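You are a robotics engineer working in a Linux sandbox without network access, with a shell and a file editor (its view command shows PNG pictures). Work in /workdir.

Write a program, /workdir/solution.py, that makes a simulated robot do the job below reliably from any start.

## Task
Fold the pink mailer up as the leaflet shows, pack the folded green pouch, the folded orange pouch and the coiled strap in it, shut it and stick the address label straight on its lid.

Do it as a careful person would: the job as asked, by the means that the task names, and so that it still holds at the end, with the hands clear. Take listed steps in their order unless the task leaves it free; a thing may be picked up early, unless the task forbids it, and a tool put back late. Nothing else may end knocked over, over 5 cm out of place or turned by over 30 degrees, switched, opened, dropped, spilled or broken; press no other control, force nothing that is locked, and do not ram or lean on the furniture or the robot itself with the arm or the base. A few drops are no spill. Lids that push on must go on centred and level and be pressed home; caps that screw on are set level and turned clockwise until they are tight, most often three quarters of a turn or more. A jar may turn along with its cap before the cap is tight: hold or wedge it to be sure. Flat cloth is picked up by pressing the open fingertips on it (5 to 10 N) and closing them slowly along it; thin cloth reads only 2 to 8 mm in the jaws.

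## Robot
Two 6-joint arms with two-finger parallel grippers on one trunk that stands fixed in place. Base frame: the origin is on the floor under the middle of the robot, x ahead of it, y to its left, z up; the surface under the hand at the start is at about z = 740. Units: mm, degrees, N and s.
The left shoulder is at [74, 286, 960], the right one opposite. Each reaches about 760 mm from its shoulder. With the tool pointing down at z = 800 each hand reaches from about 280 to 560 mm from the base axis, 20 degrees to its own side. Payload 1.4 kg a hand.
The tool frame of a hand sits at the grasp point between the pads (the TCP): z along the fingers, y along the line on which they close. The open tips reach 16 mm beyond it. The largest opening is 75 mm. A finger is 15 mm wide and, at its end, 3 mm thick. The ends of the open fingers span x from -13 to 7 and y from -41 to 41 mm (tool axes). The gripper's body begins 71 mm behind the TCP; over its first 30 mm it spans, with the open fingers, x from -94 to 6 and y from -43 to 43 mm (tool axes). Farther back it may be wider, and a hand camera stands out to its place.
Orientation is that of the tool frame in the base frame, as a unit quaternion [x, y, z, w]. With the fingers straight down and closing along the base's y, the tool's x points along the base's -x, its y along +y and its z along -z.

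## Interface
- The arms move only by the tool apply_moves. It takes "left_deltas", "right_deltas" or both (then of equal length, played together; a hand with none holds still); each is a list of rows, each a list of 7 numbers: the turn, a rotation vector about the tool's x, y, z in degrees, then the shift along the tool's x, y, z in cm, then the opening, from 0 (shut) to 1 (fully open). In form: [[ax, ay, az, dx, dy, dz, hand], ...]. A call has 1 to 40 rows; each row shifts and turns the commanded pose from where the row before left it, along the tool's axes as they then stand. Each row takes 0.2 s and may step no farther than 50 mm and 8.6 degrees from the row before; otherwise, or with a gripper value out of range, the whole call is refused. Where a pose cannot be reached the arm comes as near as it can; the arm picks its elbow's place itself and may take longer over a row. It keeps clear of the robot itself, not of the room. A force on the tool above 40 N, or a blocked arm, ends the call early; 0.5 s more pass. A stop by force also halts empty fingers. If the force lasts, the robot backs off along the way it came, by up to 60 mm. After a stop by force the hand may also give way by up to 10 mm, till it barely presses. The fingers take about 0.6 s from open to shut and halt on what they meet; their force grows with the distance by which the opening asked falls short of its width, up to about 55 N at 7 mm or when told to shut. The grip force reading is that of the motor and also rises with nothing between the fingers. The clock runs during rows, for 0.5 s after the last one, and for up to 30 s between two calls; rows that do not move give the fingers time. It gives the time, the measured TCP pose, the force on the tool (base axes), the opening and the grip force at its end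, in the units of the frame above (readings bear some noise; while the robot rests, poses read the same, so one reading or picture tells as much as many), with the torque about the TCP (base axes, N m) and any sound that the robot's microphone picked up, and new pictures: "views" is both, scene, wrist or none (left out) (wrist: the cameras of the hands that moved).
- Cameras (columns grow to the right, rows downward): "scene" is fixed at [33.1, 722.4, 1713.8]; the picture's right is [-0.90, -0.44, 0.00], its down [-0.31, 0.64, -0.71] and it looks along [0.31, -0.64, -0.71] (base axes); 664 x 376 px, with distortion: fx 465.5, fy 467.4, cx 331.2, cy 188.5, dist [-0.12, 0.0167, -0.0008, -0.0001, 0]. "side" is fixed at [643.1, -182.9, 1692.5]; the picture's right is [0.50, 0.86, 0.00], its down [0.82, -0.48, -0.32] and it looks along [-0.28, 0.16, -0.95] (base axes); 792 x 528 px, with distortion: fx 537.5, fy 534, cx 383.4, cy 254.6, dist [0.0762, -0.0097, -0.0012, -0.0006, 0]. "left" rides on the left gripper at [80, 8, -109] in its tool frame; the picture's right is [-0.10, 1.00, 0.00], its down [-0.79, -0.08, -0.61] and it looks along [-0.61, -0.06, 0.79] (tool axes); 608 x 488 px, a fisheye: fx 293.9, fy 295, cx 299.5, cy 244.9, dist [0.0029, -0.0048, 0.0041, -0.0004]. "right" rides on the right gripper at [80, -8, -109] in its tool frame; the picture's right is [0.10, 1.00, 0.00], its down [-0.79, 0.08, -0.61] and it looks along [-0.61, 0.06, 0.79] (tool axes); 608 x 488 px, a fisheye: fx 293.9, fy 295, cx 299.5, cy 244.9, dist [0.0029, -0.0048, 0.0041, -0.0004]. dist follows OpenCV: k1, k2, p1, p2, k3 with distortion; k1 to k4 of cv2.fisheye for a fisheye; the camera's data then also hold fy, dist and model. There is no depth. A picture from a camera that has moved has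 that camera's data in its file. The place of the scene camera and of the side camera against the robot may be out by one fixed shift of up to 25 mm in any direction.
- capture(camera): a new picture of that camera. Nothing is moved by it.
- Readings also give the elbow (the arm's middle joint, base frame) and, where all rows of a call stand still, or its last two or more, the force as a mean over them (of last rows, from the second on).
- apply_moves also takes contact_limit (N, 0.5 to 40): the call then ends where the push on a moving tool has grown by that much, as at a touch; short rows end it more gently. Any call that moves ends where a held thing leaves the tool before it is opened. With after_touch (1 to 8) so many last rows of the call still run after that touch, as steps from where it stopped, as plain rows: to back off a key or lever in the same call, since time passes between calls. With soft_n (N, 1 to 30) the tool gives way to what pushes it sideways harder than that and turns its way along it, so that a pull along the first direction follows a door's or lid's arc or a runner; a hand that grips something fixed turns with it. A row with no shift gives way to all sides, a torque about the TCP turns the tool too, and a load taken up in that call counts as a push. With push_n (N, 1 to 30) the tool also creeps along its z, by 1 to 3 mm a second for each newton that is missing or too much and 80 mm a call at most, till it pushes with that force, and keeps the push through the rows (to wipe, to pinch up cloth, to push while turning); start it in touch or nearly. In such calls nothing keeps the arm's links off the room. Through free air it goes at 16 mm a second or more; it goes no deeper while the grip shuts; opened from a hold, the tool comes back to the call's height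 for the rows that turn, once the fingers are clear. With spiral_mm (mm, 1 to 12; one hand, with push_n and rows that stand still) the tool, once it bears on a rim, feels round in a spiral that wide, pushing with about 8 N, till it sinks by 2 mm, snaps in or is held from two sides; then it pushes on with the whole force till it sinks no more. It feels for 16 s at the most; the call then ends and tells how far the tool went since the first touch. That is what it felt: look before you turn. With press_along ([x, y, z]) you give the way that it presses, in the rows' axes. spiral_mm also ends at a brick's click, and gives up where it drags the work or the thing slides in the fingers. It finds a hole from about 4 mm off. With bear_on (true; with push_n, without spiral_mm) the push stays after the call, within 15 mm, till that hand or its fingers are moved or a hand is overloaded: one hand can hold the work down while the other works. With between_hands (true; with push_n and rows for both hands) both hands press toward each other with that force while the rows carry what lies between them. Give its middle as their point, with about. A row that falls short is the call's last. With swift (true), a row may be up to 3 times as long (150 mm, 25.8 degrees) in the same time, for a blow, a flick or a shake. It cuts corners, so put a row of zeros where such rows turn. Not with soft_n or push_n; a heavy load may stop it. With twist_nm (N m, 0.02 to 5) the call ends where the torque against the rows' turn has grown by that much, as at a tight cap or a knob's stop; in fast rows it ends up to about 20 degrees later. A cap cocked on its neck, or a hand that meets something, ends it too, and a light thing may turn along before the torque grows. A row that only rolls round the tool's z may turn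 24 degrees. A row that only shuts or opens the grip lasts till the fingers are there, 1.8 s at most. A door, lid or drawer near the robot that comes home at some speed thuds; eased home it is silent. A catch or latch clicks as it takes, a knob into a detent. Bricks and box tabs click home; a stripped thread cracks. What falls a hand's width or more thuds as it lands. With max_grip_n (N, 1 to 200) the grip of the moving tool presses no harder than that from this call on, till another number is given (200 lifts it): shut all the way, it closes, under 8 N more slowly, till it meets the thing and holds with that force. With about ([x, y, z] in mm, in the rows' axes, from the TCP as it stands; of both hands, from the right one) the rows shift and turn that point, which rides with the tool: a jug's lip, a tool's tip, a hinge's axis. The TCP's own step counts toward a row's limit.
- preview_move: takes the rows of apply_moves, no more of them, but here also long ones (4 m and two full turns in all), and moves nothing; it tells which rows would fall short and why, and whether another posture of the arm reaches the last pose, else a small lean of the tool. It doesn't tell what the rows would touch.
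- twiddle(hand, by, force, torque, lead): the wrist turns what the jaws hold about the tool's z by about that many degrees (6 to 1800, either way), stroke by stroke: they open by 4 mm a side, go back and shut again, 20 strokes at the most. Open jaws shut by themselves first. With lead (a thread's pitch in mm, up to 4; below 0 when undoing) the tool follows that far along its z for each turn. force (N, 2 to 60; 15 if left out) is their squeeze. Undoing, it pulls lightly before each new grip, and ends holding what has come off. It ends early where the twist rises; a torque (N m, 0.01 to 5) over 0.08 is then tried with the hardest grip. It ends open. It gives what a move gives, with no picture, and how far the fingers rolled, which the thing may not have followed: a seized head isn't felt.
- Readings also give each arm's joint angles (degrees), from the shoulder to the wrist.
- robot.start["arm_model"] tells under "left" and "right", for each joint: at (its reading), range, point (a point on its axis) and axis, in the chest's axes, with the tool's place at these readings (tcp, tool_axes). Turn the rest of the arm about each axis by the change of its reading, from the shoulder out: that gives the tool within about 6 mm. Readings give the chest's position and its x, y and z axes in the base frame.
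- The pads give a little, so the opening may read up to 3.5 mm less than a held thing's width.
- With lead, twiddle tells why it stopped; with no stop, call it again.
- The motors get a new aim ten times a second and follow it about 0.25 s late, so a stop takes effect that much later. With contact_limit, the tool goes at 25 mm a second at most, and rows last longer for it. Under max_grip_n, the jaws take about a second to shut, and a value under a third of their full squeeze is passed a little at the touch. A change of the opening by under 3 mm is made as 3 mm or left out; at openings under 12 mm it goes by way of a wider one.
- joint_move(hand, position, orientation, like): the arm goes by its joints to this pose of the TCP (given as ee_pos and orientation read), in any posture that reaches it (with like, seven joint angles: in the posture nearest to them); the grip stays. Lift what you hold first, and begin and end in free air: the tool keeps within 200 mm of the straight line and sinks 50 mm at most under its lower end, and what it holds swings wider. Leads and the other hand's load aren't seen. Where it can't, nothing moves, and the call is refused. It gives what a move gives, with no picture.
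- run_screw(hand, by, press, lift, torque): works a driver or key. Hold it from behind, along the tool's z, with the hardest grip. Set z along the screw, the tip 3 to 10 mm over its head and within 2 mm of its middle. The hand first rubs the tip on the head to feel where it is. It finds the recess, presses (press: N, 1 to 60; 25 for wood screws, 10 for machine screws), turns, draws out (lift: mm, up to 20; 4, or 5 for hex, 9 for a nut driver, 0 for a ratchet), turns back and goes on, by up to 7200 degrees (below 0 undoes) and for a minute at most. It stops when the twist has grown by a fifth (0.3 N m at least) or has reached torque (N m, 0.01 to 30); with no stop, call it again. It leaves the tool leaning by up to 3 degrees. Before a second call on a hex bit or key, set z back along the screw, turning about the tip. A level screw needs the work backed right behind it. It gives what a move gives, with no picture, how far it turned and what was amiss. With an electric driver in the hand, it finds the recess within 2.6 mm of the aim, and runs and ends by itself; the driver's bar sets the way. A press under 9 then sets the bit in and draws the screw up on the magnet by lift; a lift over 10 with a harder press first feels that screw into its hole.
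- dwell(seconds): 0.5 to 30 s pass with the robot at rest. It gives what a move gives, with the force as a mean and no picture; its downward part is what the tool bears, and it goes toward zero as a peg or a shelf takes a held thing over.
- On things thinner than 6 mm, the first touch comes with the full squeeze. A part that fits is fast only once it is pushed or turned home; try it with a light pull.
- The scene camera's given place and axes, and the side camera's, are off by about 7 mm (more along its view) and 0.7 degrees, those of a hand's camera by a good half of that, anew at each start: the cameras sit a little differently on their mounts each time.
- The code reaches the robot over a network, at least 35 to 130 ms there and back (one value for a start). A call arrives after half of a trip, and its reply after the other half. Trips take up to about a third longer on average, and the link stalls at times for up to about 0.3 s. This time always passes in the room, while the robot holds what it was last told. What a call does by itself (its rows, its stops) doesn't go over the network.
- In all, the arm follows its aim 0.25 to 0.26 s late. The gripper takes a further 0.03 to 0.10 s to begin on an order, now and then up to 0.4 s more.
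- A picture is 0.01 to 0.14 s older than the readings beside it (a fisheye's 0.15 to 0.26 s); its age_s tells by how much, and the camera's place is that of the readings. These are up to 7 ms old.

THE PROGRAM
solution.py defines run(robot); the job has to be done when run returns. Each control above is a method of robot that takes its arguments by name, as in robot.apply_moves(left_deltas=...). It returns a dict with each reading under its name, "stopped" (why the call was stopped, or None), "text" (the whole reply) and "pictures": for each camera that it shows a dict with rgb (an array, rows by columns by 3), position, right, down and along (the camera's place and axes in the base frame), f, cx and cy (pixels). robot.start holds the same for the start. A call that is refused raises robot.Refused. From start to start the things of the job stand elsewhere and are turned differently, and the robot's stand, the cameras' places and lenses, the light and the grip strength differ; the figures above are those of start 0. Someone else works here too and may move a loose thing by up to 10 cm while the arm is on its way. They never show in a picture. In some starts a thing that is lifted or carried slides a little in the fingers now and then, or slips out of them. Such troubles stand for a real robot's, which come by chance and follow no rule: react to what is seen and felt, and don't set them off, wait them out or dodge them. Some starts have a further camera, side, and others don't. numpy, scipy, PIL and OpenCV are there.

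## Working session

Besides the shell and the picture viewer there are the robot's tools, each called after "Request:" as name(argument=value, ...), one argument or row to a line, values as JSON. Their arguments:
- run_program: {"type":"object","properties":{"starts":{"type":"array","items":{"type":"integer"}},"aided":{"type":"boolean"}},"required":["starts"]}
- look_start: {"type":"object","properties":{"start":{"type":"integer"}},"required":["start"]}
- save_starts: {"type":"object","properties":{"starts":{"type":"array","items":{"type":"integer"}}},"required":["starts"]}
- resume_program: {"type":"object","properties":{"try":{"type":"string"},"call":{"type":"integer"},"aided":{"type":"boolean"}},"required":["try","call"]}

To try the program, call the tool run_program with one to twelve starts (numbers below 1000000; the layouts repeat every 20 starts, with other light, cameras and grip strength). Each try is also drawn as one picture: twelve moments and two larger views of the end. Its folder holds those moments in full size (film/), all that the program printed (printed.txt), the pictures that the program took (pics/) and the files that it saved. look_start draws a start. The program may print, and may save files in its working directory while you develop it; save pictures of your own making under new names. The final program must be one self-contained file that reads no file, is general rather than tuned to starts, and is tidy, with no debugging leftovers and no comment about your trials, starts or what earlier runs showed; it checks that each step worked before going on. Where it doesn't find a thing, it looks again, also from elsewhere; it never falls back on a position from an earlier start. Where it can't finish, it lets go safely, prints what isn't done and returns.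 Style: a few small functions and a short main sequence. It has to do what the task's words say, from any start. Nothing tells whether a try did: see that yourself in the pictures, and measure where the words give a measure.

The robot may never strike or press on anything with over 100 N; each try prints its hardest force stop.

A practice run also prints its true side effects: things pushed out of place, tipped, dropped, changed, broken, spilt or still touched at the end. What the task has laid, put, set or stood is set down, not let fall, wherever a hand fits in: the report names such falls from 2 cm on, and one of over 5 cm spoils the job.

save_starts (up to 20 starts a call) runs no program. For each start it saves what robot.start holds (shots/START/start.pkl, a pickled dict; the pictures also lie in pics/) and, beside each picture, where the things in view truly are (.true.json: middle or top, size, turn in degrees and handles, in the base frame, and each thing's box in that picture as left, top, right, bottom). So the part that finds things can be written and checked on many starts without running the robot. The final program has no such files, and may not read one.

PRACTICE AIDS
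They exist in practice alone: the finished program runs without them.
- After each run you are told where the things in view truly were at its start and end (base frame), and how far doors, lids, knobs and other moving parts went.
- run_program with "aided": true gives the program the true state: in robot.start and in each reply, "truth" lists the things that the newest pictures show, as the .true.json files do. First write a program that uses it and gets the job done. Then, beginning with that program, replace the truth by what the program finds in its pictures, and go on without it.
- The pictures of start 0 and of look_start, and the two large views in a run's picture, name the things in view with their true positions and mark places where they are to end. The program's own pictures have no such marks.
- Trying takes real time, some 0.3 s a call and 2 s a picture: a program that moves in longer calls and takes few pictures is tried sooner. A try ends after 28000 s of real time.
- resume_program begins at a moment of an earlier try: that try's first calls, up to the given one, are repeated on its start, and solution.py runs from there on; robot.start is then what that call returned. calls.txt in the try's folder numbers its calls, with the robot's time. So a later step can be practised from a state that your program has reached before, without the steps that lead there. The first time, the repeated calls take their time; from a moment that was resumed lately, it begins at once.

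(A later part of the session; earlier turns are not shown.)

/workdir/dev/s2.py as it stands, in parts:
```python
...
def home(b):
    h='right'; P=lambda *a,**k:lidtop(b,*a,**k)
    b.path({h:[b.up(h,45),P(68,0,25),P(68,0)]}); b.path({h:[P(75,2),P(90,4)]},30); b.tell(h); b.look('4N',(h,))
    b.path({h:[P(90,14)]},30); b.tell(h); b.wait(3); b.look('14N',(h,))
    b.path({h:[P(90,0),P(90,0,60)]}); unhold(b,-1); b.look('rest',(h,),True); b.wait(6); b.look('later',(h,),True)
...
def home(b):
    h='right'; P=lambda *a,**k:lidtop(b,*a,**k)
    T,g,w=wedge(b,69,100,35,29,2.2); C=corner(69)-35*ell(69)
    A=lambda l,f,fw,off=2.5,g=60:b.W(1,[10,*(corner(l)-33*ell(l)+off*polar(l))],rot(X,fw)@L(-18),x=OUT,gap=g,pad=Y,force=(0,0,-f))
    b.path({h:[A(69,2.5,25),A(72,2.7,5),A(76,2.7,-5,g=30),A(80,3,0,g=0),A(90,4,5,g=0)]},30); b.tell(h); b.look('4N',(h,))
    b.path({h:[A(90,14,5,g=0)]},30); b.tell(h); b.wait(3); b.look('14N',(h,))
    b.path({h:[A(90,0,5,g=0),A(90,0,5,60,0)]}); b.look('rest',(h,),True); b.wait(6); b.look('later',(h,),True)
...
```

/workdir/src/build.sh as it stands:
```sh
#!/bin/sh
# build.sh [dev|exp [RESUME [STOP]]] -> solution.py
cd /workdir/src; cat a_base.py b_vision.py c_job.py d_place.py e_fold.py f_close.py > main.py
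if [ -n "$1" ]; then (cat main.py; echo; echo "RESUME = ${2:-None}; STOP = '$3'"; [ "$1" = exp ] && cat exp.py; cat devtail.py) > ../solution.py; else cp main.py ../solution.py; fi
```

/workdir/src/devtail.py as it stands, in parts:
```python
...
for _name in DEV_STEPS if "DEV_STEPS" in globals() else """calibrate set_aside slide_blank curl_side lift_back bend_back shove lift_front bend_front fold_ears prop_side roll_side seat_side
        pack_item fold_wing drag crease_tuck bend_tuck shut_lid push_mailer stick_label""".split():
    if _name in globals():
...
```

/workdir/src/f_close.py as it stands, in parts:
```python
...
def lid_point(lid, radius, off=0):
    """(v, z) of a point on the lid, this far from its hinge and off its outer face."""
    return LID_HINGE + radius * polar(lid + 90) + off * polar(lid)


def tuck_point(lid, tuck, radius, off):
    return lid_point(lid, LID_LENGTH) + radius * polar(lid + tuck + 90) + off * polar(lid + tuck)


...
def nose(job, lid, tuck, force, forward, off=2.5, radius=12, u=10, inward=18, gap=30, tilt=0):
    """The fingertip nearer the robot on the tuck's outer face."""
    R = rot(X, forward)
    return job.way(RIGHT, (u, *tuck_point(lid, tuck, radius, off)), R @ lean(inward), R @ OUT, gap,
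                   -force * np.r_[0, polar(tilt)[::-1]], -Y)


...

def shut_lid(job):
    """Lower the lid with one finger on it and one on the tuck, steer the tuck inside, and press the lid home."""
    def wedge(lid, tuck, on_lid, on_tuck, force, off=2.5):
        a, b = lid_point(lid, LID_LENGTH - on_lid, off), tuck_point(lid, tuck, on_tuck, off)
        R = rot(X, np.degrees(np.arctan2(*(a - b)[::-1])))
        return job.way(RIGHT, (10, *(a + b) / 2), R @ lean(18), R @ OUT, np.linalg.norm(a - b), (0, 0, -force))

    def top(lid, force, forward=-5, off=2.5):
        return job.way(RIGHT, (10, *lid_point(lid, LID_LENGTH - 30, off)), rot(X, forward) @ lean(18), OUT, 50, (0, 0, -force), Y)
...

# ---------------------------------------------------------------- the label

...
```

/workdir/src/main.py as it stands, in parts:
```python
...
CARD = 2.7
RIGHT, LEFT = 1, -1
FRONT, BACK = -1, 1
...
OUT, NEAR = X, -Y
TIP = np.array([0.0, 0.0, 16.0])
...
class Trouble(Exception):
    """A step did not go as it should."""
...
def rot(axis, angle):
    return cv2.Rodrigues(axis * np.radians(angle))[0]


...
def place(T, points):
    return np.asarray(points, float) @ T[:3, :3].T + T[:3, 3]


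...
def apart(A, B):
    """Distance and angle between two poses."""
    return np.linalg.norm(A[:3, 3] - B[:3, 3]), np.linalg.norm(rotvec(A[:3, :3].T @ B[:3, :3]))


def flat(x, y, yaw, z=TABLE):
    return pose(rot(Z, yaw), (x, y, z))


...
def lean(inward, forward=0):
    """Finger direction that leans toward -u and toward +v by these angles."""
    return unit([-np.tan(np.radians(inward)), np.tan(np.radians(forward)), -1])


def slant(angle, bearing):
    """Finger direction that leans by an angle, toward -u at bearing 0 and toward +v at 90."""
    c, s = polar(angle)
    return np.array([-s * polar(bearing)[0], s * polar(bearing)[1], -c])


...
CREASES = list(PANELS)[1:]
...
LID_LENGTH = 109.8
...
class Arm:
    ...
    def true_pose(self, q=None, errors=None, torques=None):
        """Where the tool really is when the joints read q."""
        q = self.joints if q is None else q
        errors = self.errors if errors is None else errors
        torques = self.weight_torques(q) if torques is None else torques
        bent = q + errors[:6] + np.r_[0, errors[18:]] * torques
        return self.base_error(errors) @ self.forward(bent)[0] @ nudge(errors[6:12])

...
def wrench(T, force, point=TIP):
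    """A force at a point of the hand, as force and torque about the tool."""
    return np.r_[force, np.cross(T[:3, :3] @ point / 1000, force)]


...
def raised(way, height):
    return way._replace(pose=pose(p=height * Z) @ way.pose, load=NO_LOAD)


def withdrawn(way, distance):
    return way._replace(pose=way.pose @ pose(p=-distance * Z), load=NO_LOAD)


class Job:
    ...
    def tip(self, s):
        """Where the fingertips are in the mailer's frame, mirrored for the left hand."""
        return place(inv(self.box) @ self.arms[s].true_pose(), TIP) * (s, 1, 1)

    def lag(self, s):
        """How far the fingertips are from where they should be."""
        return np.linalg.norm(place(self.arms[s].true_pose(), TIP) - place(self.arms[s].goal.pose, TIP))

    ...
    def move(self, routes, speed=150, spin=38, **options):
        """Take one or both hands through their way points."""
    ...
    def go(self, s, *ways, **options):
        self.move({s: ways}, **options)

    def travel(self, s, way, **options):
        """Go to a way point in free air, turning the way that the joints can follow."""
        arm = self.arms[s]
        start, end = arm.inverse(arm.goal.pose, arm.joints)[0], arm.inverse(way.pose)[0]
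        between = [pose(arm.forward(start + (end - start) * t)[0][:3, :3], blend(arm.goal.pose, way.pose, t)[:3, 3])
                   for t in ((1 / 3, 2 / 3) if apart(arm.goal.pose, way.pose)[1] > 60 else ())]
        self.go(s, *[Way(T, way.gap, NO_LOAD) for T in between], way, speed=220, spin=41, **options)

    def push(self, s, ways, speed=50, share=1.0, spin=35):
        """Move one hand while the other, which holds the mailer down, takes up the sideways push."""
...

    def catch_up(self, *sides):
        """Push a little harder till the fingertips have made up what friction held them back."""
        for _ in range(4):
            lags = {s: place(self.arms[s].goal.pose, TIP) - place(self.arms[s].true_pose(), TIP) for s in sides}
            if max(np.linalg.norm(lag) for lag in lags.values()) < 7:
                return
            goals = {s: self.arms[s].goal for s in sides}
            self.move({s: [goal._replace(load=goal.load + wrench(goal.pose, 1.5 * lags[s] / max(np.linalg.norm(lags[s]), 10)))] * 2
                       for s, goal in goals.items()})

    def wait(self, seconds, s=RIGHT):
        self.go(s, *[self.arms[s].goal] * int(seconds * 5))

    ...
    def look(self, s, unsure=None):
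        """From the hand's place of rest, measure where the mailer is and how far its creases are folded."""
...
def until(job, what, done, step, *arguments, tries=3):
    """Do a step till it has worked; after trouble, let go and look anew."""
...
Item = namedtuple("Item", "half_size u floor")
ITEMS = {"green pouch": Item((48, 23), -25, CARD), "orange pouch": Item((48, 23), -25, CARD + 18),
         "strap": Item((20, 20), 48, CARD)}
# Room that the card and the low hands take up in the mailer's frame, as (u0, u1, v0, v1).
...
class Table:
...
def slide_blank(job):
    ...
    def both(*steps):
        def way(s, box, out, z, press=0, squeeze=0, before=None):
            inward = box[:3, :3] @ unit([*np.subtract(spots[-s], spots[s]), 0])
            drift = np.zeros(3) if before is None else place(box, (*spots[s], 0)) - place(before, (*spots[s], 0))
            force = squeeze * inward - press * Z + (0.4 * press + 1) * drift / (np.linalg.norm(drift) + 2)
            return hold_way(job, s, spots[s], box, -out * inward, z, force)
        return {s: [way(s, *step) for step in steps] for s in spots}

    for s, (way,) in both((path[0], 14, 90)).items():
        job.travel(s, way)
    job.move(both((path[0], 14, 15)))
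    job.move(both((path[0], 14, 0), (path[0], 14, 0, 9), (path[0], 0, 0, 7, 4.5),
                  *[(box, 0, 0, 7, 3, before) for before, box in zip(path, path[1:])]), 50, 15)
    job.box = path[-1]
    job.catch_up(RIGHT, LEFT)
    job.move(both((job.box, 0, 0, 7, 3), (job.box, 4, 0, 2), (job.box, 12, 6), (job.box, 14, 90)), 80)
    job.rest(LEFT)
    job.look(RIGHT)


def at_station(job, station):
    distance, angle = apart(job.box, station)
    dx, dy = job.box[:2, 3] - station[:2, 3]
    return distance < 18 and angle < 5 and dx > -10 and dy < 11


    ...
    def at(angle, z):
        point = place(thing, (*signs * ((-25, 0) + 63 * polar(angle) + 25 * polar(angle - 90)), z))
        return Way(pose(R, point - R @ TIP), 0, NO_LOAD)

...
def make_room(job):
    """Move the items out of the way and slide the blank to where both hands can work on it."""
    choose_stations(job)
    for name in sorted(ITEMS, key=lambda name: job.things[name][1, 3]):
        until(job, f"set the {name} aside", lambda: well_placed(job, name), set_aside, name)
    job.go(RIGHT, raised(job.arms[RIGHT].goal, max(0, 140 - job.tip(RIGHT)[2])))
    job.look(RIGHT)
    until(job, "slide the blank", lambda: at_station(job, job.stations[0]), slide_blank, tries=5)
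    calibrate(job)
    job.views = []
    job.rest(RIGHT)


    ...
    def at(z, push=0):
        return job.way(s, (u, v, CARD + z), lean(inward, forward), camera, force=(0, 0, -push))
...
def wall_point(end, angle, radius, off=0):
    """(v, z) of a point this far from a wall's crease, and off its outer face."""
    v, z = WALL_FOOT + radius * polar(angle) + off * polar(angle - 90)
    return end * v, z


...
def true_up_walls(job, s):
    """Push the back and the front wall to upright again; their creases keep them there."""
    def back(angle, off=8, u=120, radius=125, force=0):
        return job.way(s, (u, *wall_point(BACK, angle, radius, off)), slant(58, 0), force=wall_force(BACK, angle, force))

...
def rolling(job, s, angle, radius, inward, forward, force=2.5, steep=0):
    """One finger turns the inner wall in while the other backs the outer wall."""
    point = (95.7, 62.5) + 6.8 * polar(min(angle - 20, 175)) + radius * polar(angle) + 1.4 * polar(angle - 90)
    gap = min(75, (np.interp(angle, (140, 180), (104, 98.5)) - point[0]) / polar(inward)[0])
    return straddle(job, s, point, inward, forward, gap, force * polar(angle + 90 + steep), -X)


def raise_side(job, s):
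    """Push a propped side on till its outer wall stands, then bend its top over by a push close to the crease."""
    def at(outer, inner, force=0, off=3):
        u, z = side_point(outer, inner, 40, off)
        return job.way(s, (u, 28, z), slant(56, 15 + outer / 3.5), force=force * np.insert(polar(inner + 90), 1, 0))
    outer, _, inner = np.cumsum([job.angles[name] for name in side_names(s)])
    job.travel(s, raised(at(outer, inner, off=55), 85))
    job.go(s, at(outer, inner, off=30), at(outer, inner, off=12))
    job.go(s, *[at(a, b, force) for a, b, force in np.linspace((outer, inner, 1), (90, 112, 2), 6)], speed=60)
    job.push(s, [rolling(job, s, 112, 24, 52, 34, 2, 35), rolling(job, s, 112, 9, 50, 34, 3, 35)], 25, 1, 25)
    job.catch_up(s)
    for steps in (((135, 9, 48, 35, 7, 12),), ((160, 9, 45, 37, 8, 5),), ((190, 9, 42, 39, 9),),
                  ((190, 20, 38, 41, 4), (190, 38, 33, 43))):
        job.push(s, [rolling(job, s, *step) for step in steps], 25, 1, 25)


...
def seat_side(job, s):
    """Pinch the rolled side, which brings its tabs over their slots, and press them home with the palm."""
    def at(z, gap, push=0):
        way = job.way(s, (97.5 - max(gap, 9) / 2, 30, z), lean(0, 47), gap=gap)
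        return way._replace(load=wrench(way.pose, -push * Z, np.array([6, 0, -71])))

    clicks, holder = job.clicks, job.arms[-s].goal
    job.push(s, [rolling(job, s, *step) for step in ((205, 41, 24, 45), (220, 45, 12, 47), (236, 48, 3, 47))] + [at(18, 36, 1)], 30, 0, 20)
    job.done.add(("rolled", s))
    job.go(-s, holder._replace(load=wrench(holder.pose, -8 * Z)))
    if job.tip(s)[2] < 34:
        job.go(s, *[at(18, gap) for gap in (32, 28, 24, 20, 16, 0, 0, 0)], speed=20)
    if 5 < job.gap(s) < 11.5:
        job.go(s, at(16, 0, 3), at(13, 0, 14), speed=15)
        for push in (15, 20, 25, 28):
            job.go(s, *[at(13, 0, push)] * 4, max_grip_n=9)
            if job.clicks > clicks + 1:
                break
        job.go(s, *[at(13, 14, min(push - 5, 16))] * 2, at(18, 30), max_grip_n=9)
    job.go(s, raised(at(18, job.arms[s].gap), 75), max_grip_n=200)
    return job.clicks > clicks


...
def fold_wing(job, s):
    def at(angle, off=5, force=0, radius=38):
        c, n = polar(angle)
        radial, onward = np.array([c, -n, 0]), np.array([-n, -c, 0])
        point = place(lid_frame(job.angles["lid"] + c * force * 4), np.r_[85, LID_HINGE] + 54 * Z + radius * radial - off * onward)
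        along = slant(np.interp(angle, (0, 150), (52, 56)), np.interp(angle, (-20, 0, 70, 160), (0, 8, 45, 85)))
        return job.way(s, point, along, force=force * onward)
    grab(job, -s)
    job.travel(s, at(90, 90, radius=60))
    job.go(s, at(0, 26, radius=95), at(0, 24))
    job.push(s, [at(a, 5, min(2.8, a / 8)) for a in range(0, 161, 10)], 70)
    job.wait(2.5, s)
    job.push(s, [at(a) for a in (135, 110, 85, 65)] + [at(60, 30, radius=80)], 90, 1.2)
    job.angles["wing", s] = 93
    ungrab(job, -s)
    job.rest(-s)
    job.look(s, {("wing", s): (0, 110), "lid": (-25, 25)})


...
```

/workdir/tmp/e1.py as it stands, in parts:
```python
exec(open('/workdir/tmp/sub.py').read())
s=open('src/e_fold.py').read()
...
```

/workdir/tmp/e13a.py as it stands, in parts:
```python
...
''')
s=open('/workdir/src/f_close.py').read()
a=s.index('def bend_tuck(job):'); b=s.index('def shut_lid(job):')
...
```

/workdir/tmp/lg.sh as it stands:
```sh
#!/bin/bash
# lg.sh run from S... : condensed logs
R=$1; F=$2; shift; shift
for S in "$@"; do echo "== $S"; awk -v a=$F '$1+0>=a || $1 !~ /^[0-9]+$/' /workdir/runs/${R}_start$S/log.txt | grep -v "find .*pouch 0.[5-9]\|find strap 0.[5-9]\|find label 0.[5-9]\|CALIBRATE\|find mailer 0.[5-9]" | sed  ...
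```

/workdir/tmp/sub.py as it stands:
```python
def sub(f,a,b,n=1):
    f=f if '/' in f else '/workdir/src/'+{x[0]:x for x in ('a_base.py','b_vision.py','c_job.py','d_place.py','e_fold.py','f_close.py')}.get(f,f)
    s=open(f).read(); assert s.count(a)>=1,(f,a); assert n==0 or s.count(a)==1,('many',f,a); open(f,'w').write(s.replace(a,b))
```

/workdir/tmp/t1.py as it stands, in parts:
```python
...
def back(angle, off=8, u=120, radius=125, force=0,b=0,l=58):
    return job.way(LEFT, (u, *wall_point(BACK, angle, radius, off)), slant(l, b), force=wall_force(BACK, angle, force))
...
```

```bash
cd /workdir && cat tmp/sub.py && cat > tmp/ed.py <<'E'
exec(open('tmp/sub.py').read())
# catch_up with axes
sub('c','''    def catch_up(self, *sides):
        """Push a little harder till the fingertips have made up what friction held them back."""
        for _ in range(4):
            lags = {s: place(self.arms[s].goal.pose, TIP) - place(self.arms[s].true_pose(), TIP) for s in sides}
            if max(np.linalg.norm(lag) for lag in lags.values()) < 7:
                return
            goals = {s: self.arms[s].goal for s in sides}
            self.move({s: [goal._replace(load=goal.load + wrench(goal.pose, 1.5 * lags[s] / max(np.linalg.norm(lags[s]), 10)))] * 2
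                       for s, goal in goals.items()})
''','''    def catch_up(self, sides, axes, within):
        """Push a little harder till the fingertips have made up, along these axes, what friction held them back."""
        for _ in range(4):
            lags = {s: axes * (place(self.arms[s].goal.pose, TIP) - place(self.arms[s].true_pose(), TIP)) for s in sides}
            if max(np.linalg.norm(lag) for lag in lags.values()) < within:
                return
            goals = {s: self.arms[s].goal for s in sides}
            self.move({s: [goal._replace(load=goal.load + wrench(goal.pose, 1.4 * lags[s] / max(np.linalg.norm(lags[s]), within + 3)))] * 2
                       for s, goal in goals.items()})
''')
sub('d','job.catch_up(RIGHT, LEFT)','job.catch_up(spots, X + Y, 7)')
sub('d','(0.4 * press + 1) * drift','(0.5 * press + 1) * drift')
sub('d','''def at_station(job, station):
    distance, angle = apart(job.box, station)
    dx, dy = job.box[:2, 3] - station[:2, 3]
    return distance < 18 and angle < 5 and dx > -10 and dy < 11
''','''def at_station(job, slack):
    distance, angle = apart(job.box, job.stations[0])
    dx, dy = job.box[:2, 3] - job.stations[0][:2, 3]
    return max(distance / 18, angle / 5, -dx / 10, dy / 11) < slack
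''')
sub('d','''    until(job, "slide the blank", lambda: at_station(job, job.stations[0]), slide_blank, tries=5)
''','''    slack = iter((1, 1, 1, 1, 1.3, 1.6, 2))
    until(job, "slide the blank", lambda: at_station(job, next(slack)), slide_blank, tries=6)
''')
# true up
sub('e','wall_point(BACK, angle, radius, off)), slant(58, 0), force','wall_point(BACK, angle, radius, off)), slant(58, 9), force')
sub('e','def back(angle, off=8, u=120, radius=125, force=0):','def back(angle, off=9, u=121, radius=125, force=0):')
# raise_side
sub('e','''    job.push(s, [rolling(job, s, 112, 24, 52, 34, 2, 35), rolling(job, s, 112, 9, 50, 34, 3, 35)], 25, 1, 25)
    job.catch_up(s)
    for steps in (((135, 9, 48, 35, 7, 12),), ((160, 9, 45, 37, 8, 5),), ((190, 9, 42, 39, 9),),
                  ((190, 20, 38, 41, 4), (190, 38, 33, 43))):
        job.push(s, [rolling(job, s, *step) for step in steps], 25, 1, 25)
''','''    for radius in (9.5, 13, 16):
        job.push(s, [rolling(job, s, 112, 24, 52, 34, 2, 30), rolling(job, s, 112, radius, 50, 34, 2.8, 33)], 25, 1, 25)
        job.catch_up([s], Z, 4)
        job.push(s, [rolling(job, s, 120, radius, 49, 34, 4.5), rolling(job, s, 135, radius, 48, 35, 7, 6)], 25, 1, 25)
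        height = job.tip(s)[2]
        job.push(s, [rolling(job, s, 160, radius, 45, 37, 8, 5)], 25, 1, 25)
        job.push(s, [rolling(job, s, 190, radius, 42, 39, 9)], 25, 1, 25)
        if job.tip(s)[2] < height - 9:
            job.push(s, [rolling(job, s, 190, 20, 38, 41, 4), rolling(job, s, 190, 38, 33, 43)], 25, 1, 25)
            return
        job.push(s, [rolling(job, s, 135, radius, 48, 35, 2), rolling(job, s, 112, 30, 52, 34, 1.5, -30)], 25, 1, 25)
    raise Trouble("the side's top does not bend over")
''')
sub('e','''        job.go(s, *[at(13, 14, min(push - 5, 16))] * 2, at(18, 30), max_grip_n=9)
    job.go(s, raised(at(18, job.arms[s].gap), 75), max_grip_n=200)
''','''        job.go(s, *[at(13, 14, min(push - 5, 16))] * 2, at(18, 30), max_grip_n=9)
    job.go(s, *[at(18, 30)] * 2, raised(at(18, 30), 75), max_grip_n=200)
''')
# wings
sub('f','''    job.push(s, [at(a, 5, min(2.8, a / 8)) for a in range(0, 161, 10)], 70)
''','''    force = 3.8 if ("wing caught", s) in job.done else 3.2
    job.push(s, [at(a, 5, min(np.interp(a, (120, 160), (2.8, force)), a / 8)) for a in range(0, 161, 10)], 70)
''')
sub('f','def at(angle, off=5, force=0, radius=38):','def at(angle, off=5, force=0, radius=39):')
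sub('f','job.angles["lid"] + c * force * 4)','job.angles["lid"] + c * min(force, 2.8) * 4)')
sub('f','''    job.angles["wing", s] = 93
''','''    job.angles["wing", s] = 91
    job.done.add(("wing", s))
''')
E
python tmp/ed.py
```

```text
def sub(f,a,b,n=1):
    f=f if '/' in f else '/workdir/src/'+{x[0]:x for x in ('a_base.py','b_vision.py','c_job.py','d_place.py','e_fold.py','f_close.py')}.get(f,f)
    s=open(f).read(); assert s.count(a)>=1,(f,a); assert n==0 or s.count(a)==1,('many',f,a); open(f,'w').write(s.replace(a,b))
```

```bash
cd /workdir && cat > tmp/ed.py <<'E'
exec(open('tmp/sub.py').read())
s=open('src/f_close.py').read()
a=s.index('def shut_lid(job):'); b=s.index('# ---------------------------------------------------------------- the label')
new='''def lower_lid(job):
    """Lower the lid with one finger on it and one on the tuck, steer the tuck inside, and press the lid home."""
    rest, tuck = job.angles["lid"], job.angles["tuck"]

    def wedge(lid, tuck, on_lid, on_tuck, force, off=2.5):
        a, b = lid_point(lid, LID_LENGTH - on_lid, off), tuck_point(lid, tuck, on_tuck, off)
        R = rot(X, np.degrees(np.arctan2(*(a - b)[::-1])))
        return job.way(RIGHT, (10, *(a + b) / 2), R @ lean(18), R @ OUT, np.linalg.norm(a - b),
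                       (0, 0, -force * np.clip((lid - rest) / 40, 0, 1)))

    def top(lid, force, forward=-5, off=2.5):
        return job.way(RIGHT, (10, *lid_point(lid, LID_LENGTH - 30, off)), rot(X, forward) @ lean(18), OUT, 50, (0, 0, -force), Y)

    def follow(speed, *ways):
        job.go(RIGHT, *ways, speed=speed)
        if job.lag(RIGHT) > 18:
            job.done = job.done - {("wing", s) for s in job.arms} | {"wing caught"}
            raise Trouble("the lid is caught")

    if rest < 25:
        job.travel(RIGHT, job.way(RIGHT, (130, -10, 215), lean(20, 22), OUT, 30))
        job.go(RIGHT, nose(job, rest, tuck, 0, 22, 18))
        job.go(RIGHT, nose(job, rest, tuck, 0, 22), nose(job, rest + 3, tuck + 4, 5, 21, tilt=14),
               nose(job, max(10, rest + 8), tuck + 10, 5, 17, tilt=10), nose(job, max(20, rest + 10), tuck + 8, 4.3, 11, tilt=3), speed=30)
        follow(40, nose(job, max(30, rest + 12), tuck + 5, 3.2, 5), wedge(42, tuck + 3, 20, 20, 2.4), wedge(50, tuck + 3, 20, 20, 2))
    else:
        way = wedge(min(rest, 70), tuck, 34, 30, 0, 6)
        job.travel(RIGHT, withdrawn(way, 60))
        job.go(RIGHT, way, speed=60)
    if rest < 62:
        follow(30, wedge(50, tuck, 34, 34, 1, 4), wedge(50, tuck, 36, 36, 1.5))
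        follow(30, wedge(52, 105, 36, 36, 1.8), wedge(54, 118, 36, 36, 1.8))
        follow(30, wedge(62, 118, 35, 33, 2.2), wedge(69, 114, 35, 29, 2.2))
    follow(20, wedge(72, 112, 35, 28, 3.2), wedge(77, 106, 33, 21, 3.4))
    force = 3.2 * np.clip((85 - rest) / 40, 0, 1)
    follow(20, top(77, force, 20), top(78, force, 0))
    follow(20, top(84, 3.5), top(90, 4))
    job.go(RIGHT, top(90, 14), speed=30)
    job.wait(3)
    job.go(RIGHT, top(90, 0), top(90, 0, off=75))
    job.angles.update(lid=90, tuck=90)
    job.look(RIGHT, {"lid": (0, 92), "tuck": (30, 120)})


def shut_lid(job):
    """Fold the wings and the tuck in, as far as they need it, and lower the lid."""
    if job.angles["lid"] < 25:
        for s in (LEFT, RIGHT):
            until(job, "fold a wing", lambda: ("wing", s) in job.done and job.angles["wing", s] > 70, fold_wing, s)
        until(job, "move the tray up", lambda: job.box[0, 3] > 402, drag, flat(422, job.box[1, 3], -90))
        until(job, "crease the tuck", lambda: job.angles["tuck"] > 35, crease_tuck)
        until(job, "fold the tuck", lambda: "tuck" in job.done and job.angles["tuck"] > 64, bend_tuck)
    lower_lid(job)


def close_mailer(job):
    until(job, "shut the lid", lambda: job.angles["lid"] > 85, shut_lid, tries=4)
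    job.angles.update({"lid": 90, "tuck": 90, ("wing", RIGHT): 90, ("wing", LEFT): 90})
    job.fixed.update(CREASES)


'''
open('src/f_close.py','w').write(s[:a]+new+s[b:])
sub('f','force = 3.8 if ("wing caught", s) in job.done else 3.2','force = 3.8 if "wing caught" in job.done else 3.2')
sub('/workdir/src/devtail.py','bend_tuck shut_lid push','bend_tuck lower_lid push')
sub('d','''ITEMS = {"green pouch": Item((48, 23), -25, CARD), "orange pouch": Item((48, 23), -25, CARD + 18),
         "strap": Item((20, 20), 48, CARD)}''','''ITEMS = {"green pouch": Item((48, 23), -23, CARD), "orange pouch": Item((48, 23), -23, CARD + 18),
         "strap": Item((20, 20), 50, CARD)}''')
E
python tmp/ed.py && sh src/build.sh dev && cat tmp/dr.sh && OPT=hits N=170 bash tmp/dr.sh 7 | grep -v "roll_side\|raise_side" | tail -30 | cut -c1-200
```

```text
#!/bin/bash
# dr.sh S... : dry runs, two at a time, condensed
cd /workdir; (cd src; cat a_base.py b_vision.py c_job.py d_place.py e_fold.py f_close.py > main.py)
echo "$@" | tr ' ' '\n' | xargs -P2 -I{} sh -c "timeout 500 python tmp/dry.py {} $OPT > tmp/dry_{}.txt 2>&1"
for S in "$@"; do echo "== $S"; grep -v '^== ' tmp/dry_$S.txt | grep -Ev '^    [^ ]+ n=[0-9]+ [lr]:bar=(2[0-9]|[34][0-9]),[0-9]+$' | cut -c1-150 | head -${N:-30}; done
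    shut_lid:1883>fold_wing:1768>ungrab:1304 n=7 r:front=-1,fin+1,0
    shut_lid:1883>fold_wing:1759>grab:1296 n=4 l:front=-1,fin+1,0
    shut_lid:1883>fold_wing:1759>grab:1299 n=4 l:front=-1,fin+1,0
    shut_lid:1883>fold_wing:1763 n=18 l:front=-1,fin+1,0
    shut_lid:1883>fold_wing:1765 n=12 l:front=-1,fin+1,0
    shut_lid:1883>fold_wing:1768>ungrab:1304 n=7 l:front=-1,fin+1,0
    shut_lid:1884>drag:1309>grab:1296 n=4 l:front=-1,fin+1,0
    shut_lid:1884>drag:1309>grab:1299 n=4 l:front=-1,fin+1,0
    shut_lid:1884>drag:1311 n=7 l:front=-1,fin+1,0 l:Lwing=-14,body,6 l:tuck=6,wrist,6
    shut_lid:1884>drag:1313>ungrab:1304 n=4 l:front=-1,fin+1,0
    shut_lid:1885>crease_tuck:1780>grab:1296 n=4 l:front=-1,fin+1,0
    shut_lid:1885>crease_tuck:1780>grab:1299 n=4 l:front=-1,fin+1,0
    shut_lid:1885>crease_tuck:1785 n=12 l:front=-1,fin+1,0 r:Rwing=-3,fin+1,11
    shut_lid:1885>crease_tuck:1787 n=9 l:front=-1,fin+1,0
    shut_lid:1885>crease_tuck:1791>ungrab:1304 n=7 l:front=-1,fin+1,0
    shut_lid:1886>bend_tuck:1816>grab:1296 n=4 l:front=-1,fin+1,0
    shut_lid:1886>bend_tuck:1816>grab:1299 n=4 l:front=-1,fin+1,0
    shut_lid:1886>bend_tuck:1819 n=13 l:front=-1,fin+1,0
    shut_lid:1886>bend_tuck:1822 n=4 l:front=-1,fin+1,0
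    shut_lid:1886>bend_tuck:1828 n=8 l:front=-1,fin+1,0
    shut_lid:1886>bend_tuck:1830>ungrab:1304 n=7 l:front=-1,fin+1,0
    shut_lid:1887>lower_lid:1859>follow:1849 n=9 r:tuck=-10,fin-1,6
    shut_lid:1887>lower_lid:1865>follow:1849 n=3 r:tuck=-14,fin-1,2
    shut_lid:1887>lower_lid:1866>follow:1849 n=4 r:tuck=-14,fin-1,0
    shut_lid:1887>lower_lid:1870>follow:1849 n=6 r:tuck=-4,fin-1,5
    shut_lid:1887>lower_lid:1871>follow:1849 n=5 r:tuck=-8,body,2
    shut_lid:1887>lower_lid:1872 n=4 r:tuck=-8,body,0
    shut_lid:1887>lower_lid:1874 n=8 r:tuck=-8,body,0
The mailer is folded, packed, shut and labelled.
time 898 calls 542 cpu 28
```

Request:
resume_program(
  try="086_start8",
  call=361,
  aided=true,
)

```text
start 8: the program ran to its end; ended at 991 s after 226 calls; force stops 0; side effects: none; picture: runs/087_start8/film.png
truly, at the start (base frame, mm): pink mailer middle [270.0, 82.0, 741.0], turned -106.0 degrees; folded green pouch middle [364.0, -282.0, 749.0], turned 103.0 degrees; pink mailer inside top [274.0, 81.0, 743.0], turned -106.0 degrees; folded orange pouch middle [226.0, -296.0, 749.0], turned 157.0 degrees; coiled strap middle [231.0, -198.0, 749.0], turned -46.0 degrees; address label middle [428.0, 273.0, 815.0], turned -83.0 degrees; pink mailer back wall middle [354.0, 59.0, 741.0], turned to -0.0 degrees (shut 90.0, open 0.0); pink mailer left back ear middle [385.0, 172.0, 741.0], turned to 0.0 degrees (shut 90.0, open 0.0); pink mailer left outer wall middle [305.0, 204.0, 741.0], turned to -0.0 degrees (shut 90.0, open 0.0); pink mailer front wall middle [187.0, 106.0, 741.0], turned to 0.0 degrees (shut 90.0, open 0.0); pink mailer lid middle [436.0, 36.0, 741.0], turned to -0.0 degrees (shut 90.0, open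 0.0); pink mailer left wall top middle [314.0, 237.0, 741.0], turned to 0.0 degrees (shut 90.0, open 0.0); pink mailer right back ear middle [321.0, -54.0, 741.0], turned to 0.0 degrees (shut 90.0, open 0.0); pink mailer left lid wing middle [466.0, 138.0, 741.0], turned to 0.0 degrees (shut 90.0, open 0.0); pink mailer left front ear middle [220.0, 219.0, 741.0], turned to -0.0 degrees (shut 90.0, open 0.0); pink mailer right outer wall middle [236.0, -39.0, 741.0], turned to -0.0 degrees (shut 90.0, open 0.0)
truly, at the end (base frame, mm): pink mailer middle [450.0, -59.0, 741.0], turned -91.0 degrees; folded green pouch middle [455.0, -41.0, 752.0], turned -92.0 degrees; pink mailer inside top [454.0, -59.0, 743.0], turned -91.0 degrees; folded orange pouch middle [453.0, -36.0, 770.0], turned -92.0 degrees; coiled strap middle [454.0, -119.0, 752.0], turned 99.0 degrees; address label middle [428.0, 273.0, 815.0], turned -83.0 degrees; pink mailer right lid wing middle [445.0, -144.0, 816.0], turned to 89.7 degrees (shut 90.0, open 0.0); pink mailer left lid wing middle [449.0, 25.0, 816.0], turned to 92.3 degrees (shut 90.0, open 0.0); pink mailer right wall top middle [448.0, -152.0, 803.0], turned to 85.6 degrees (shut 90.0, open 0.0); pink mailer left wall top middle [453.0, 34.0, 803.0], turned to 85.8 degrees (shut 90.0, open 0.0); pink mailer right outer wall middle [448.0, -155.0, 772.0], turned to 89.6 degrees (shut 90.0, open 0.0); pink mailer right inner wall middle [448.0, -148.0, 773.0], turned to 93.7 degrees (shut 90.0, open 0.0); pink mailer left outer wall middle [453.0, 37.0, 772.0], turned to 89.6 degrees (shut 90.0, open 0.0); pink mailer left inner wall middle [453.0, 30.0, 773.0], turned to 93.5 degrees (shut 90.0, open 0.0); pink mailer tuck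 flap middle [394.0, -58.0, 850.0], turned to 70.5 degrees (shut 90.0, open 0.0); pink mailer lid middle [461.0, -59.0, 834.0], turned to 53.7 degrees (shut 90.0, open 0.0)
truly, parts that move: pink mailer back wall turns from 90 (shut) to 0 (open) degrees: -0 at the start, -0 to 150.4 on the way, 91.3 at the end; pink mailer left back ear turns from 90 (shut) to 0 (open) degrees: 0 at the start, -36.6 to 151.8 on the way, 89.5 at the end; pink mailer left outer wall turns from 90 (shut) to 0 (open) degrees: -0 at the start, -0.1 to 90.4 on the way, 89.6 at the end; pink mailer front wall turns from 90 (shut) to 0 (open) degrees: 0 at the start, 0 to 147.9 on the way, 91 at the end; pink mailer lid turns from 90 (shut) to 0 (open) degrees: -0 at the start, -16.3 to 86.6 on the way, 53.7 at the end; pink mailer left wall top turns from 90 (shut) to 0 (open) degrees: 0 at the start, -0.2 to 98.5 on the way, 85.8 at the end; pink mailer right back ear turns from 90 (shut) to 0 (open) degrees: 0 at the start, -36.6 to 148.6 on the way, 89.5 at the end; pink mailer left lid wing turns from 90 (shut) to 0 (open) degrees: 0 at the start, 0 to 163.2 on the way, 92.3 at the end
Stopped: could not shut the lid. Not done: close mailer, label mailer.
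```

Request:
resume_program(
  try="086_start0",
  call=535,
  aided=true,
)

```text
start 0: the program ran to its end; ended at 1255 s after 218 calls; force stops 0; side effects: none; picture: runs/088_start0/film.png
truly, at the start (base frame, mm): pink mailer middle [322.0, 18.0, 741.0], turned -101.0 degrees; folded green pouch middle [537.0, -334.0, 749.0], turned -61.0 degrees; pink mailer inside top [326.0, 17.0, 743.0], turned -101.0 degrees; folded orange pouch middle [294.0, -346.0, 749.0], turned -180.0 degrees; coiled strap middle [521.0, -231.0, 749.0], turned 83.0 degrees; address label middle [503.0, 215.0, 815.0], turned -86.0 degrees; pink mailer front wall middle [237.0, 35.0, 741.0], turned to 0.0 degrees (shut 90.0, open 0.0); pink mailer right inner wall middle [284.0, -172.0, 741.0], turned to 0.0 degrees (shut 90.0, open 0.0); pink mailer right wall top middle [291.0, -139.0, 741.0], turned to 0.0 degrees (shut 90.0, open 0.0); pink mailer left front ear middle [260.0, 150.0, 741.0], turned to -0.0 degrees (shut 90.0, open 0.0); pink mailer left outer wall middle [346.0, 142.0, 741.0], turned to -0.0 degrees (shut 90.0, open 0.0); pink mailer right outer wall middle [297.0, -106.0, 741.0], turned to -0.0 degrees (shut 90.0, open 0.0); pink mailer right back ear middle [383.0, -114.0, 741.0], turned to 0.0 degrees (shut 90.0, open 0.0); pink mailer right front ear middle [215.0, -81.0, 741.0], turned to -0.0 degrees (shut 90.0, open 0.0); pink mailer back wall middle [407.0, 1.0, 741.0], turned to -0.0 degrees (shut 90.0, open 0.0); pink mailer left wall top middle [353.0, 175.0, 741.0], turned to 0.0 degrees (shut 90.0, open 0.0)
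truly, at the end (base frame, mm): pink mailer middle [423.0, -146.0, 741.0], turned -91.0 degrees; address label middle [417.0, -166.0, 802.0], turned -89.0 degrees; pink mailer left wall top middle [425.0, -54.0, 803.0], turned to 84.6 degrees (shut 90.0, open 0.0); pink mailer right wall top middle [421.0, -239.0, 802.0], turned to 90.9 degrees (shut 90.0, open 0.0); pink mailer left outer wall middle [425.0, -50.0, 772.0], turned to 89.6 degrees (shut 90.0, open 0.0); pink mailer right outer wall middle [421.0, -242.0, 772.0], turned to 89.6 degrees (shut 90.0, open 0.0); pink mailer left lid wing middle [425.0, -62.0, 778.0], turned to 90.9 degrees (shut 90.0, open 0.0); pink mailer right lid wing middle [422.0, -231.0, 778.0], turned to 89.0 degrees (shut 90.0, open 0.0); pink mailer left inner wall middle [425.0, -57.0, 773.0], turned to 94.7 degrees (shut 90.0, open 0.0); pink mailer right inner wall middle [421.0, -235.0, 772.0], turned to 88.4 degrees (shut 90.0, open 0.0); pink mailer lid middle [423.0, -146.0, 800.0], turned to 91.2 degrees (shut 90.0, open 0.0); pink mailer front wall middle [366.0, -145.0, 772.0], turned to 89.2 degrees (shut 90.0, open 0.0); pink mailer tuck flap middle [369.0, -145.0, 771.0], turned to 88.4 degrees (shut 90.0, open 0.0); pink mailer back wall middle [479.0, -147.0, 772.0], turned to 91.2 degrees (shut 90.0, open 0.0); label feeder middle [546.0, 218.0, 777.0], turned -86.0 degrees; mailer leaflet middle [787.0, -68.0, 873.0], turned -92.0 degrees
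truly, parts that move: pink mailer front wall turns from 90 (shut) to 0 (open) degrees: 0 at the start, 0 to 151.2 on the way, 89.2 at the end; pink mailer right inner wall turns from 90 (shut) to 0 (open) degrees: 0 at the start, 0 to 109.6 on the way, 88.4 at the end; pink mailer right wall top turns from 90 (shut) to 0 (open) degrees: 0 at the start, 0 to 99 on the way, 90.9 at the end; pink mailer left front ear turns from 90 (shut) to 0 (open) degrees: -0 at the start, -45.7 to 154.5 on the way, 89.5 at the end; pink mailer left outer wall turns from 90 (shut) to 0 (open) degrees: -0 at the start, -0.1 to 90.4 on the way, 89.6 at the end; pink mailer right outer wall turns from 90 (shut) to 0 (open) degrees: -0 at the start, -0.1 to 90.4 on the way, 89.6 at the end; pink mailer right back ear turns from 90 (shut) to 0 (open) degrees: 0 at the start, -39.9 to 146.6 on the way, 89.5 at the end; pink mailer right front ear turns from 90 (shut) to 0 (open) degrees: -0 at the start, -45.7 to 157.4 on the way, 89.5 at the end
shut the lid: the lid is caught
shut the lid: the lid is caught
shut the lid: the lid is caught
The mailer is folded, packed, shut and labelled.
```

```bash
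cd /workdir && W=170 bash tmp/lg.sh 087 361 8; grep "raise_side\|catch_up\|lower_lid\|fold_wing.*wing=" runs/087_start8/trace.txt | sed -E 's/ +/ /g; s/^ ?([0-9]+) [0-9]+ > /\1 /; s/\| l \[-(4|5)[0-9] [^|]*//; s/lower_lid:([0-9]+)>follow:[0-9]+/L\1/' | cut -c1-160
```

```text
== 8
361 609 ROLL_SIDE 1
361 609 PROP_SIDE 1 -> (393,-66,-93) err(12,-7,-2) front=89 back=91 Rout=41 Rtop=2 Rinn=8[11] Rfe=89 Rbe=86
392 672 SEAT_SIDE 1
397 682 .. seat_side:1696 ['heard: click, click']
404 693 look (395,-65,-92) err(12,-6,-1) back=92
404 693 PACK_ITEM green pouch
411 703 picked green pouch 0.73 (471,-389,-161) err(10,5,-0) (471,-389,-161) (14, 10, 0, 75) 45.5
424 719 look (395,-60,-93) err(6,-4,-2)
424 719 PACK_ITEM orange pouch
430 728 picked orange pouch 0.74 (356,-394,-169) err(10,4,-2) (356,-394,-169) (14, 10, 0, 75) 45.4
442 744 look (394,-60,-93) err(6,-4,-2)
442 744 PACK_ITEM strap
448 756 picked strap 0.73 (418,-487,-178) err(-0,-14,-134) (418,-487,122) (14, 0, 0, 75) 38.4
460 772 look (394,-59,-93) err(6,-4,-2)
460 772 FOLD_WING -1 -> (398,-63,-93) err(8,-4,0) Lwing=91
474 800 FOLD_WING 1 -> (403,-62,-93) err(9,-4,-2) Rwing=90
488 829 CREASE_TUCK -> (408,-64,-93) err(11,-4,-2) lid=-3 tuck=58
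505 861 BEND_TUCK -> (413,-63,-93) err(10,-3,-1) lid=-1 tuck=85[89]
521 887 LOWER_LID -> (424,-64,-93) err(9,-6,-1) lid=54 tuck=68
537 915 LOWER_LID -> (431,-65,-93) err(9,-6,-1)
551 938 LOWER_LID -> (438,-67,-93) err(9,-6,-2)
565 961 LOWER_LID -> (444,-68,-93) err(9,-6,-2)
587 991 END cpu 6 (444,-68,-93) err(9,-6,-2) lid=54 tuck=68

383 raise_side:1654>travel:744 | r [215 25 126] e[ 1 -3 -3] 1d F[-1 -2 -1] g0.0 | Linn=93.5 Lout=89.5 Ltop=85.8 Rtop=1.4
384 raise_side:1655 | r [182 28 67] e[ 2 -0 -4] 0d F[ 1 1 -1] g0.0 | Rout=41.1
385 raise_side:1656 | r [ 83 25 103] e[ 0 -3 -4] 1d F[ 1 2 -2] g0.0 | Rinn=15.1 Rtop=5.2 Rout=90.3
386 raise_side:1658 | r [100 23 65] e[ 2 -5 -7] 1d F[ 1 -0 0] g16.2 | Rtop=3.7 Rinn=12.4 Rout=90.4 Rbe=90 Rfe=90
387 catch_up:764 | r [100 25 67] e[ 1 -3 -5] 1d F[ 1 -0 0] g16.2 | Rtop=4 Rinn=12 Rout=90 Linn=94 Lout=90
388 catch_up:764 | r [99 27 70] e[ 1 -1 -2] 0d F[ 2 -1 2] g16.2 | Ltop=86
389 raise_side:1660 | r [98 25 64] e[ 2 -3 -3] 1d F[6 0 6] g25.0 | Rtop=15.8 Rinn=19.8 Rout=90.4 Linn=93.5 Lout=89.5
390 raise_side:1662 | r [95 25 58] e[ 3 -3 -4] 1d F[3 1 7] g28.5 | Rtop=53.6 Rinn=19.0
391 raise_side:1663 | r [94 25 50] e[ 5 -3 -5] 1d F[ 1 -0 10] g26.3 | Rtop=99.4 Rinn=18.9 Ltop=85.8
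392 raise_side:1665 | r [82 25 36] e[ 7 -3 -7] 1d F[0 0 4] g56.3 | Rtop=96.6 Rout=90.3 Rinn=18.4
467 fold_wing:1763 | r [ 59 -58 38] e[ 3 -2 -4] 1d F[-0 2 12] g2.6 | Lwing=163 lid=-8 box=(402, -55, -93, 0)
469 fold_wing:1765 | r [ 59 -56 38] e[ 3 1 -4] 1d F[ 0 -0 12] g2.6 | l [-151 6 115] e[ 0 3 -1] 0d F[ 1 -0 -2] g0.0 | front=90 Lwing=92
481 fold_wing:1763 | r [ 49 56 126] e[-1 8 8] 3d F[ 4 -4 0] g0.0 | Rwing=158 lid=-7 box=(407, -53, -91, 0)
483 fold_wing:1765 | r [154 2 112] e[ 3 -0 -4] 0d F[-2 -0 -1] g0.0 | Rwing=90
522 lower_lid:1855>travel:744 | r [132 -10 211] e[ 2 -0 -4] 0d F[-1 2 2] g30.4 | 
523 lower_lid:1856 | r [ 13 62 196] e[ 3 -0 -1] 0d F[-1 3 1] g30.4 | 
524 lower_lid:1857 | r [ 14 28 168] e[4 7 2] 3d F[ 0 -2 5] g30.6 | tuck=103 lid=4 back=91
532 lower_lid:1872 | r [ 14 -44 68] e[4 4 1] 1d F[ 1 -1 16] g50.2 | tuck=50 lid=86
533 lower_lid:1873>wait:768 | r [ 14 -44 68] e[4 4 1] 1d F[ 1 0 15] g50.3 | tuck=47 lid=87
534 lower_lid:1874 | r [ 16 -47 133] e[ 6 1 -6] 1d F[ 2 -3 -2] g50.4 | tuck=71 lid=53 box=(430, -55, -92, 0)
538 lower_lid:1862>travel:744 | r [ 31 -27 168] e[ 3 -1 -3] 0d F[ 3 -3 -1] g60.2 | 
539 lower_lid:1863 | r [ 12 -30 114] e[ 2 1 -0] 0d F[0 1 1] g60.2 | 
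546 lower_lid:1872 | r [ 13 -45 68] e[3 3 1] 1d F[-1 -1 16] g50.2 | tuck=52 lid=86
547 lower_lid:1873>wait:768 | r [ 14 -45 68] e[4 3 1] 1d F[ 0 -0 14] g50.3 | tuck=49
548 lower_lid:1874 | r [ 13 -49 133] e[ 3 -1 -6] 1d F[ 1 0 -2] g50.4 | tuck=71 lid=54 box=(437, -57, -92, 0)
552 lower_lid:1862>travel:744 | r [ 30 -28 169] e[ 1 -1 -2] 1d F[ 1 -0 0] g59.1 | 
553 lower_lid:1863 | r [ 13 -30 113] e[ 3 0 -0] 0d F[-0 1 1] g59.1 | 
560 lower_lid:1872 | r [ 14 -45 68] e[4 3 1] 1d F[-0 -1 16] g49.9 | tuck=52 lid=86
561 lower_lid:1873>wait:768 | r [ 14 -45 67] e[4 3 0] 1d F[ 0 -0 16] g49.9 | tuck=47
562 lower_lid:1874 | r [ 15 -48 133] e[ 5 1 -6] 1d F[ 1 -1 -2] g50.1 | tuck=71 lid=54 box=(444, -58, -91, 0)
566 lower_lid:1862>travel:744 | r [ 29 -25 168] e[ 1 2 -3] 1d F[ 2 -4 -2] g59.9 | 
567 lower_lid:1863 | r [ 12 -30 114] e[2 1 1] 1d F[-1 2 1] g59.9 | 
574 lower_lid:1872 | r [ 15 -45 68] e[5 4 1] 1d F[ 0 -0 15] g49.5 | tuck=52 lid=86
575 lower_lid:1873>wait:768 | r [ 15 -45 68] e[5 3 1] 1d F[-0 -1 15] g49.7 | tuck=48
576 lower_lid:1874 | r [ 16 -47 132] e[ 6 1 -7] 1d F[ 0 -2 -1] g49.7 | tuck=70 lid=54 box=(450, -59, -91, 0)
```

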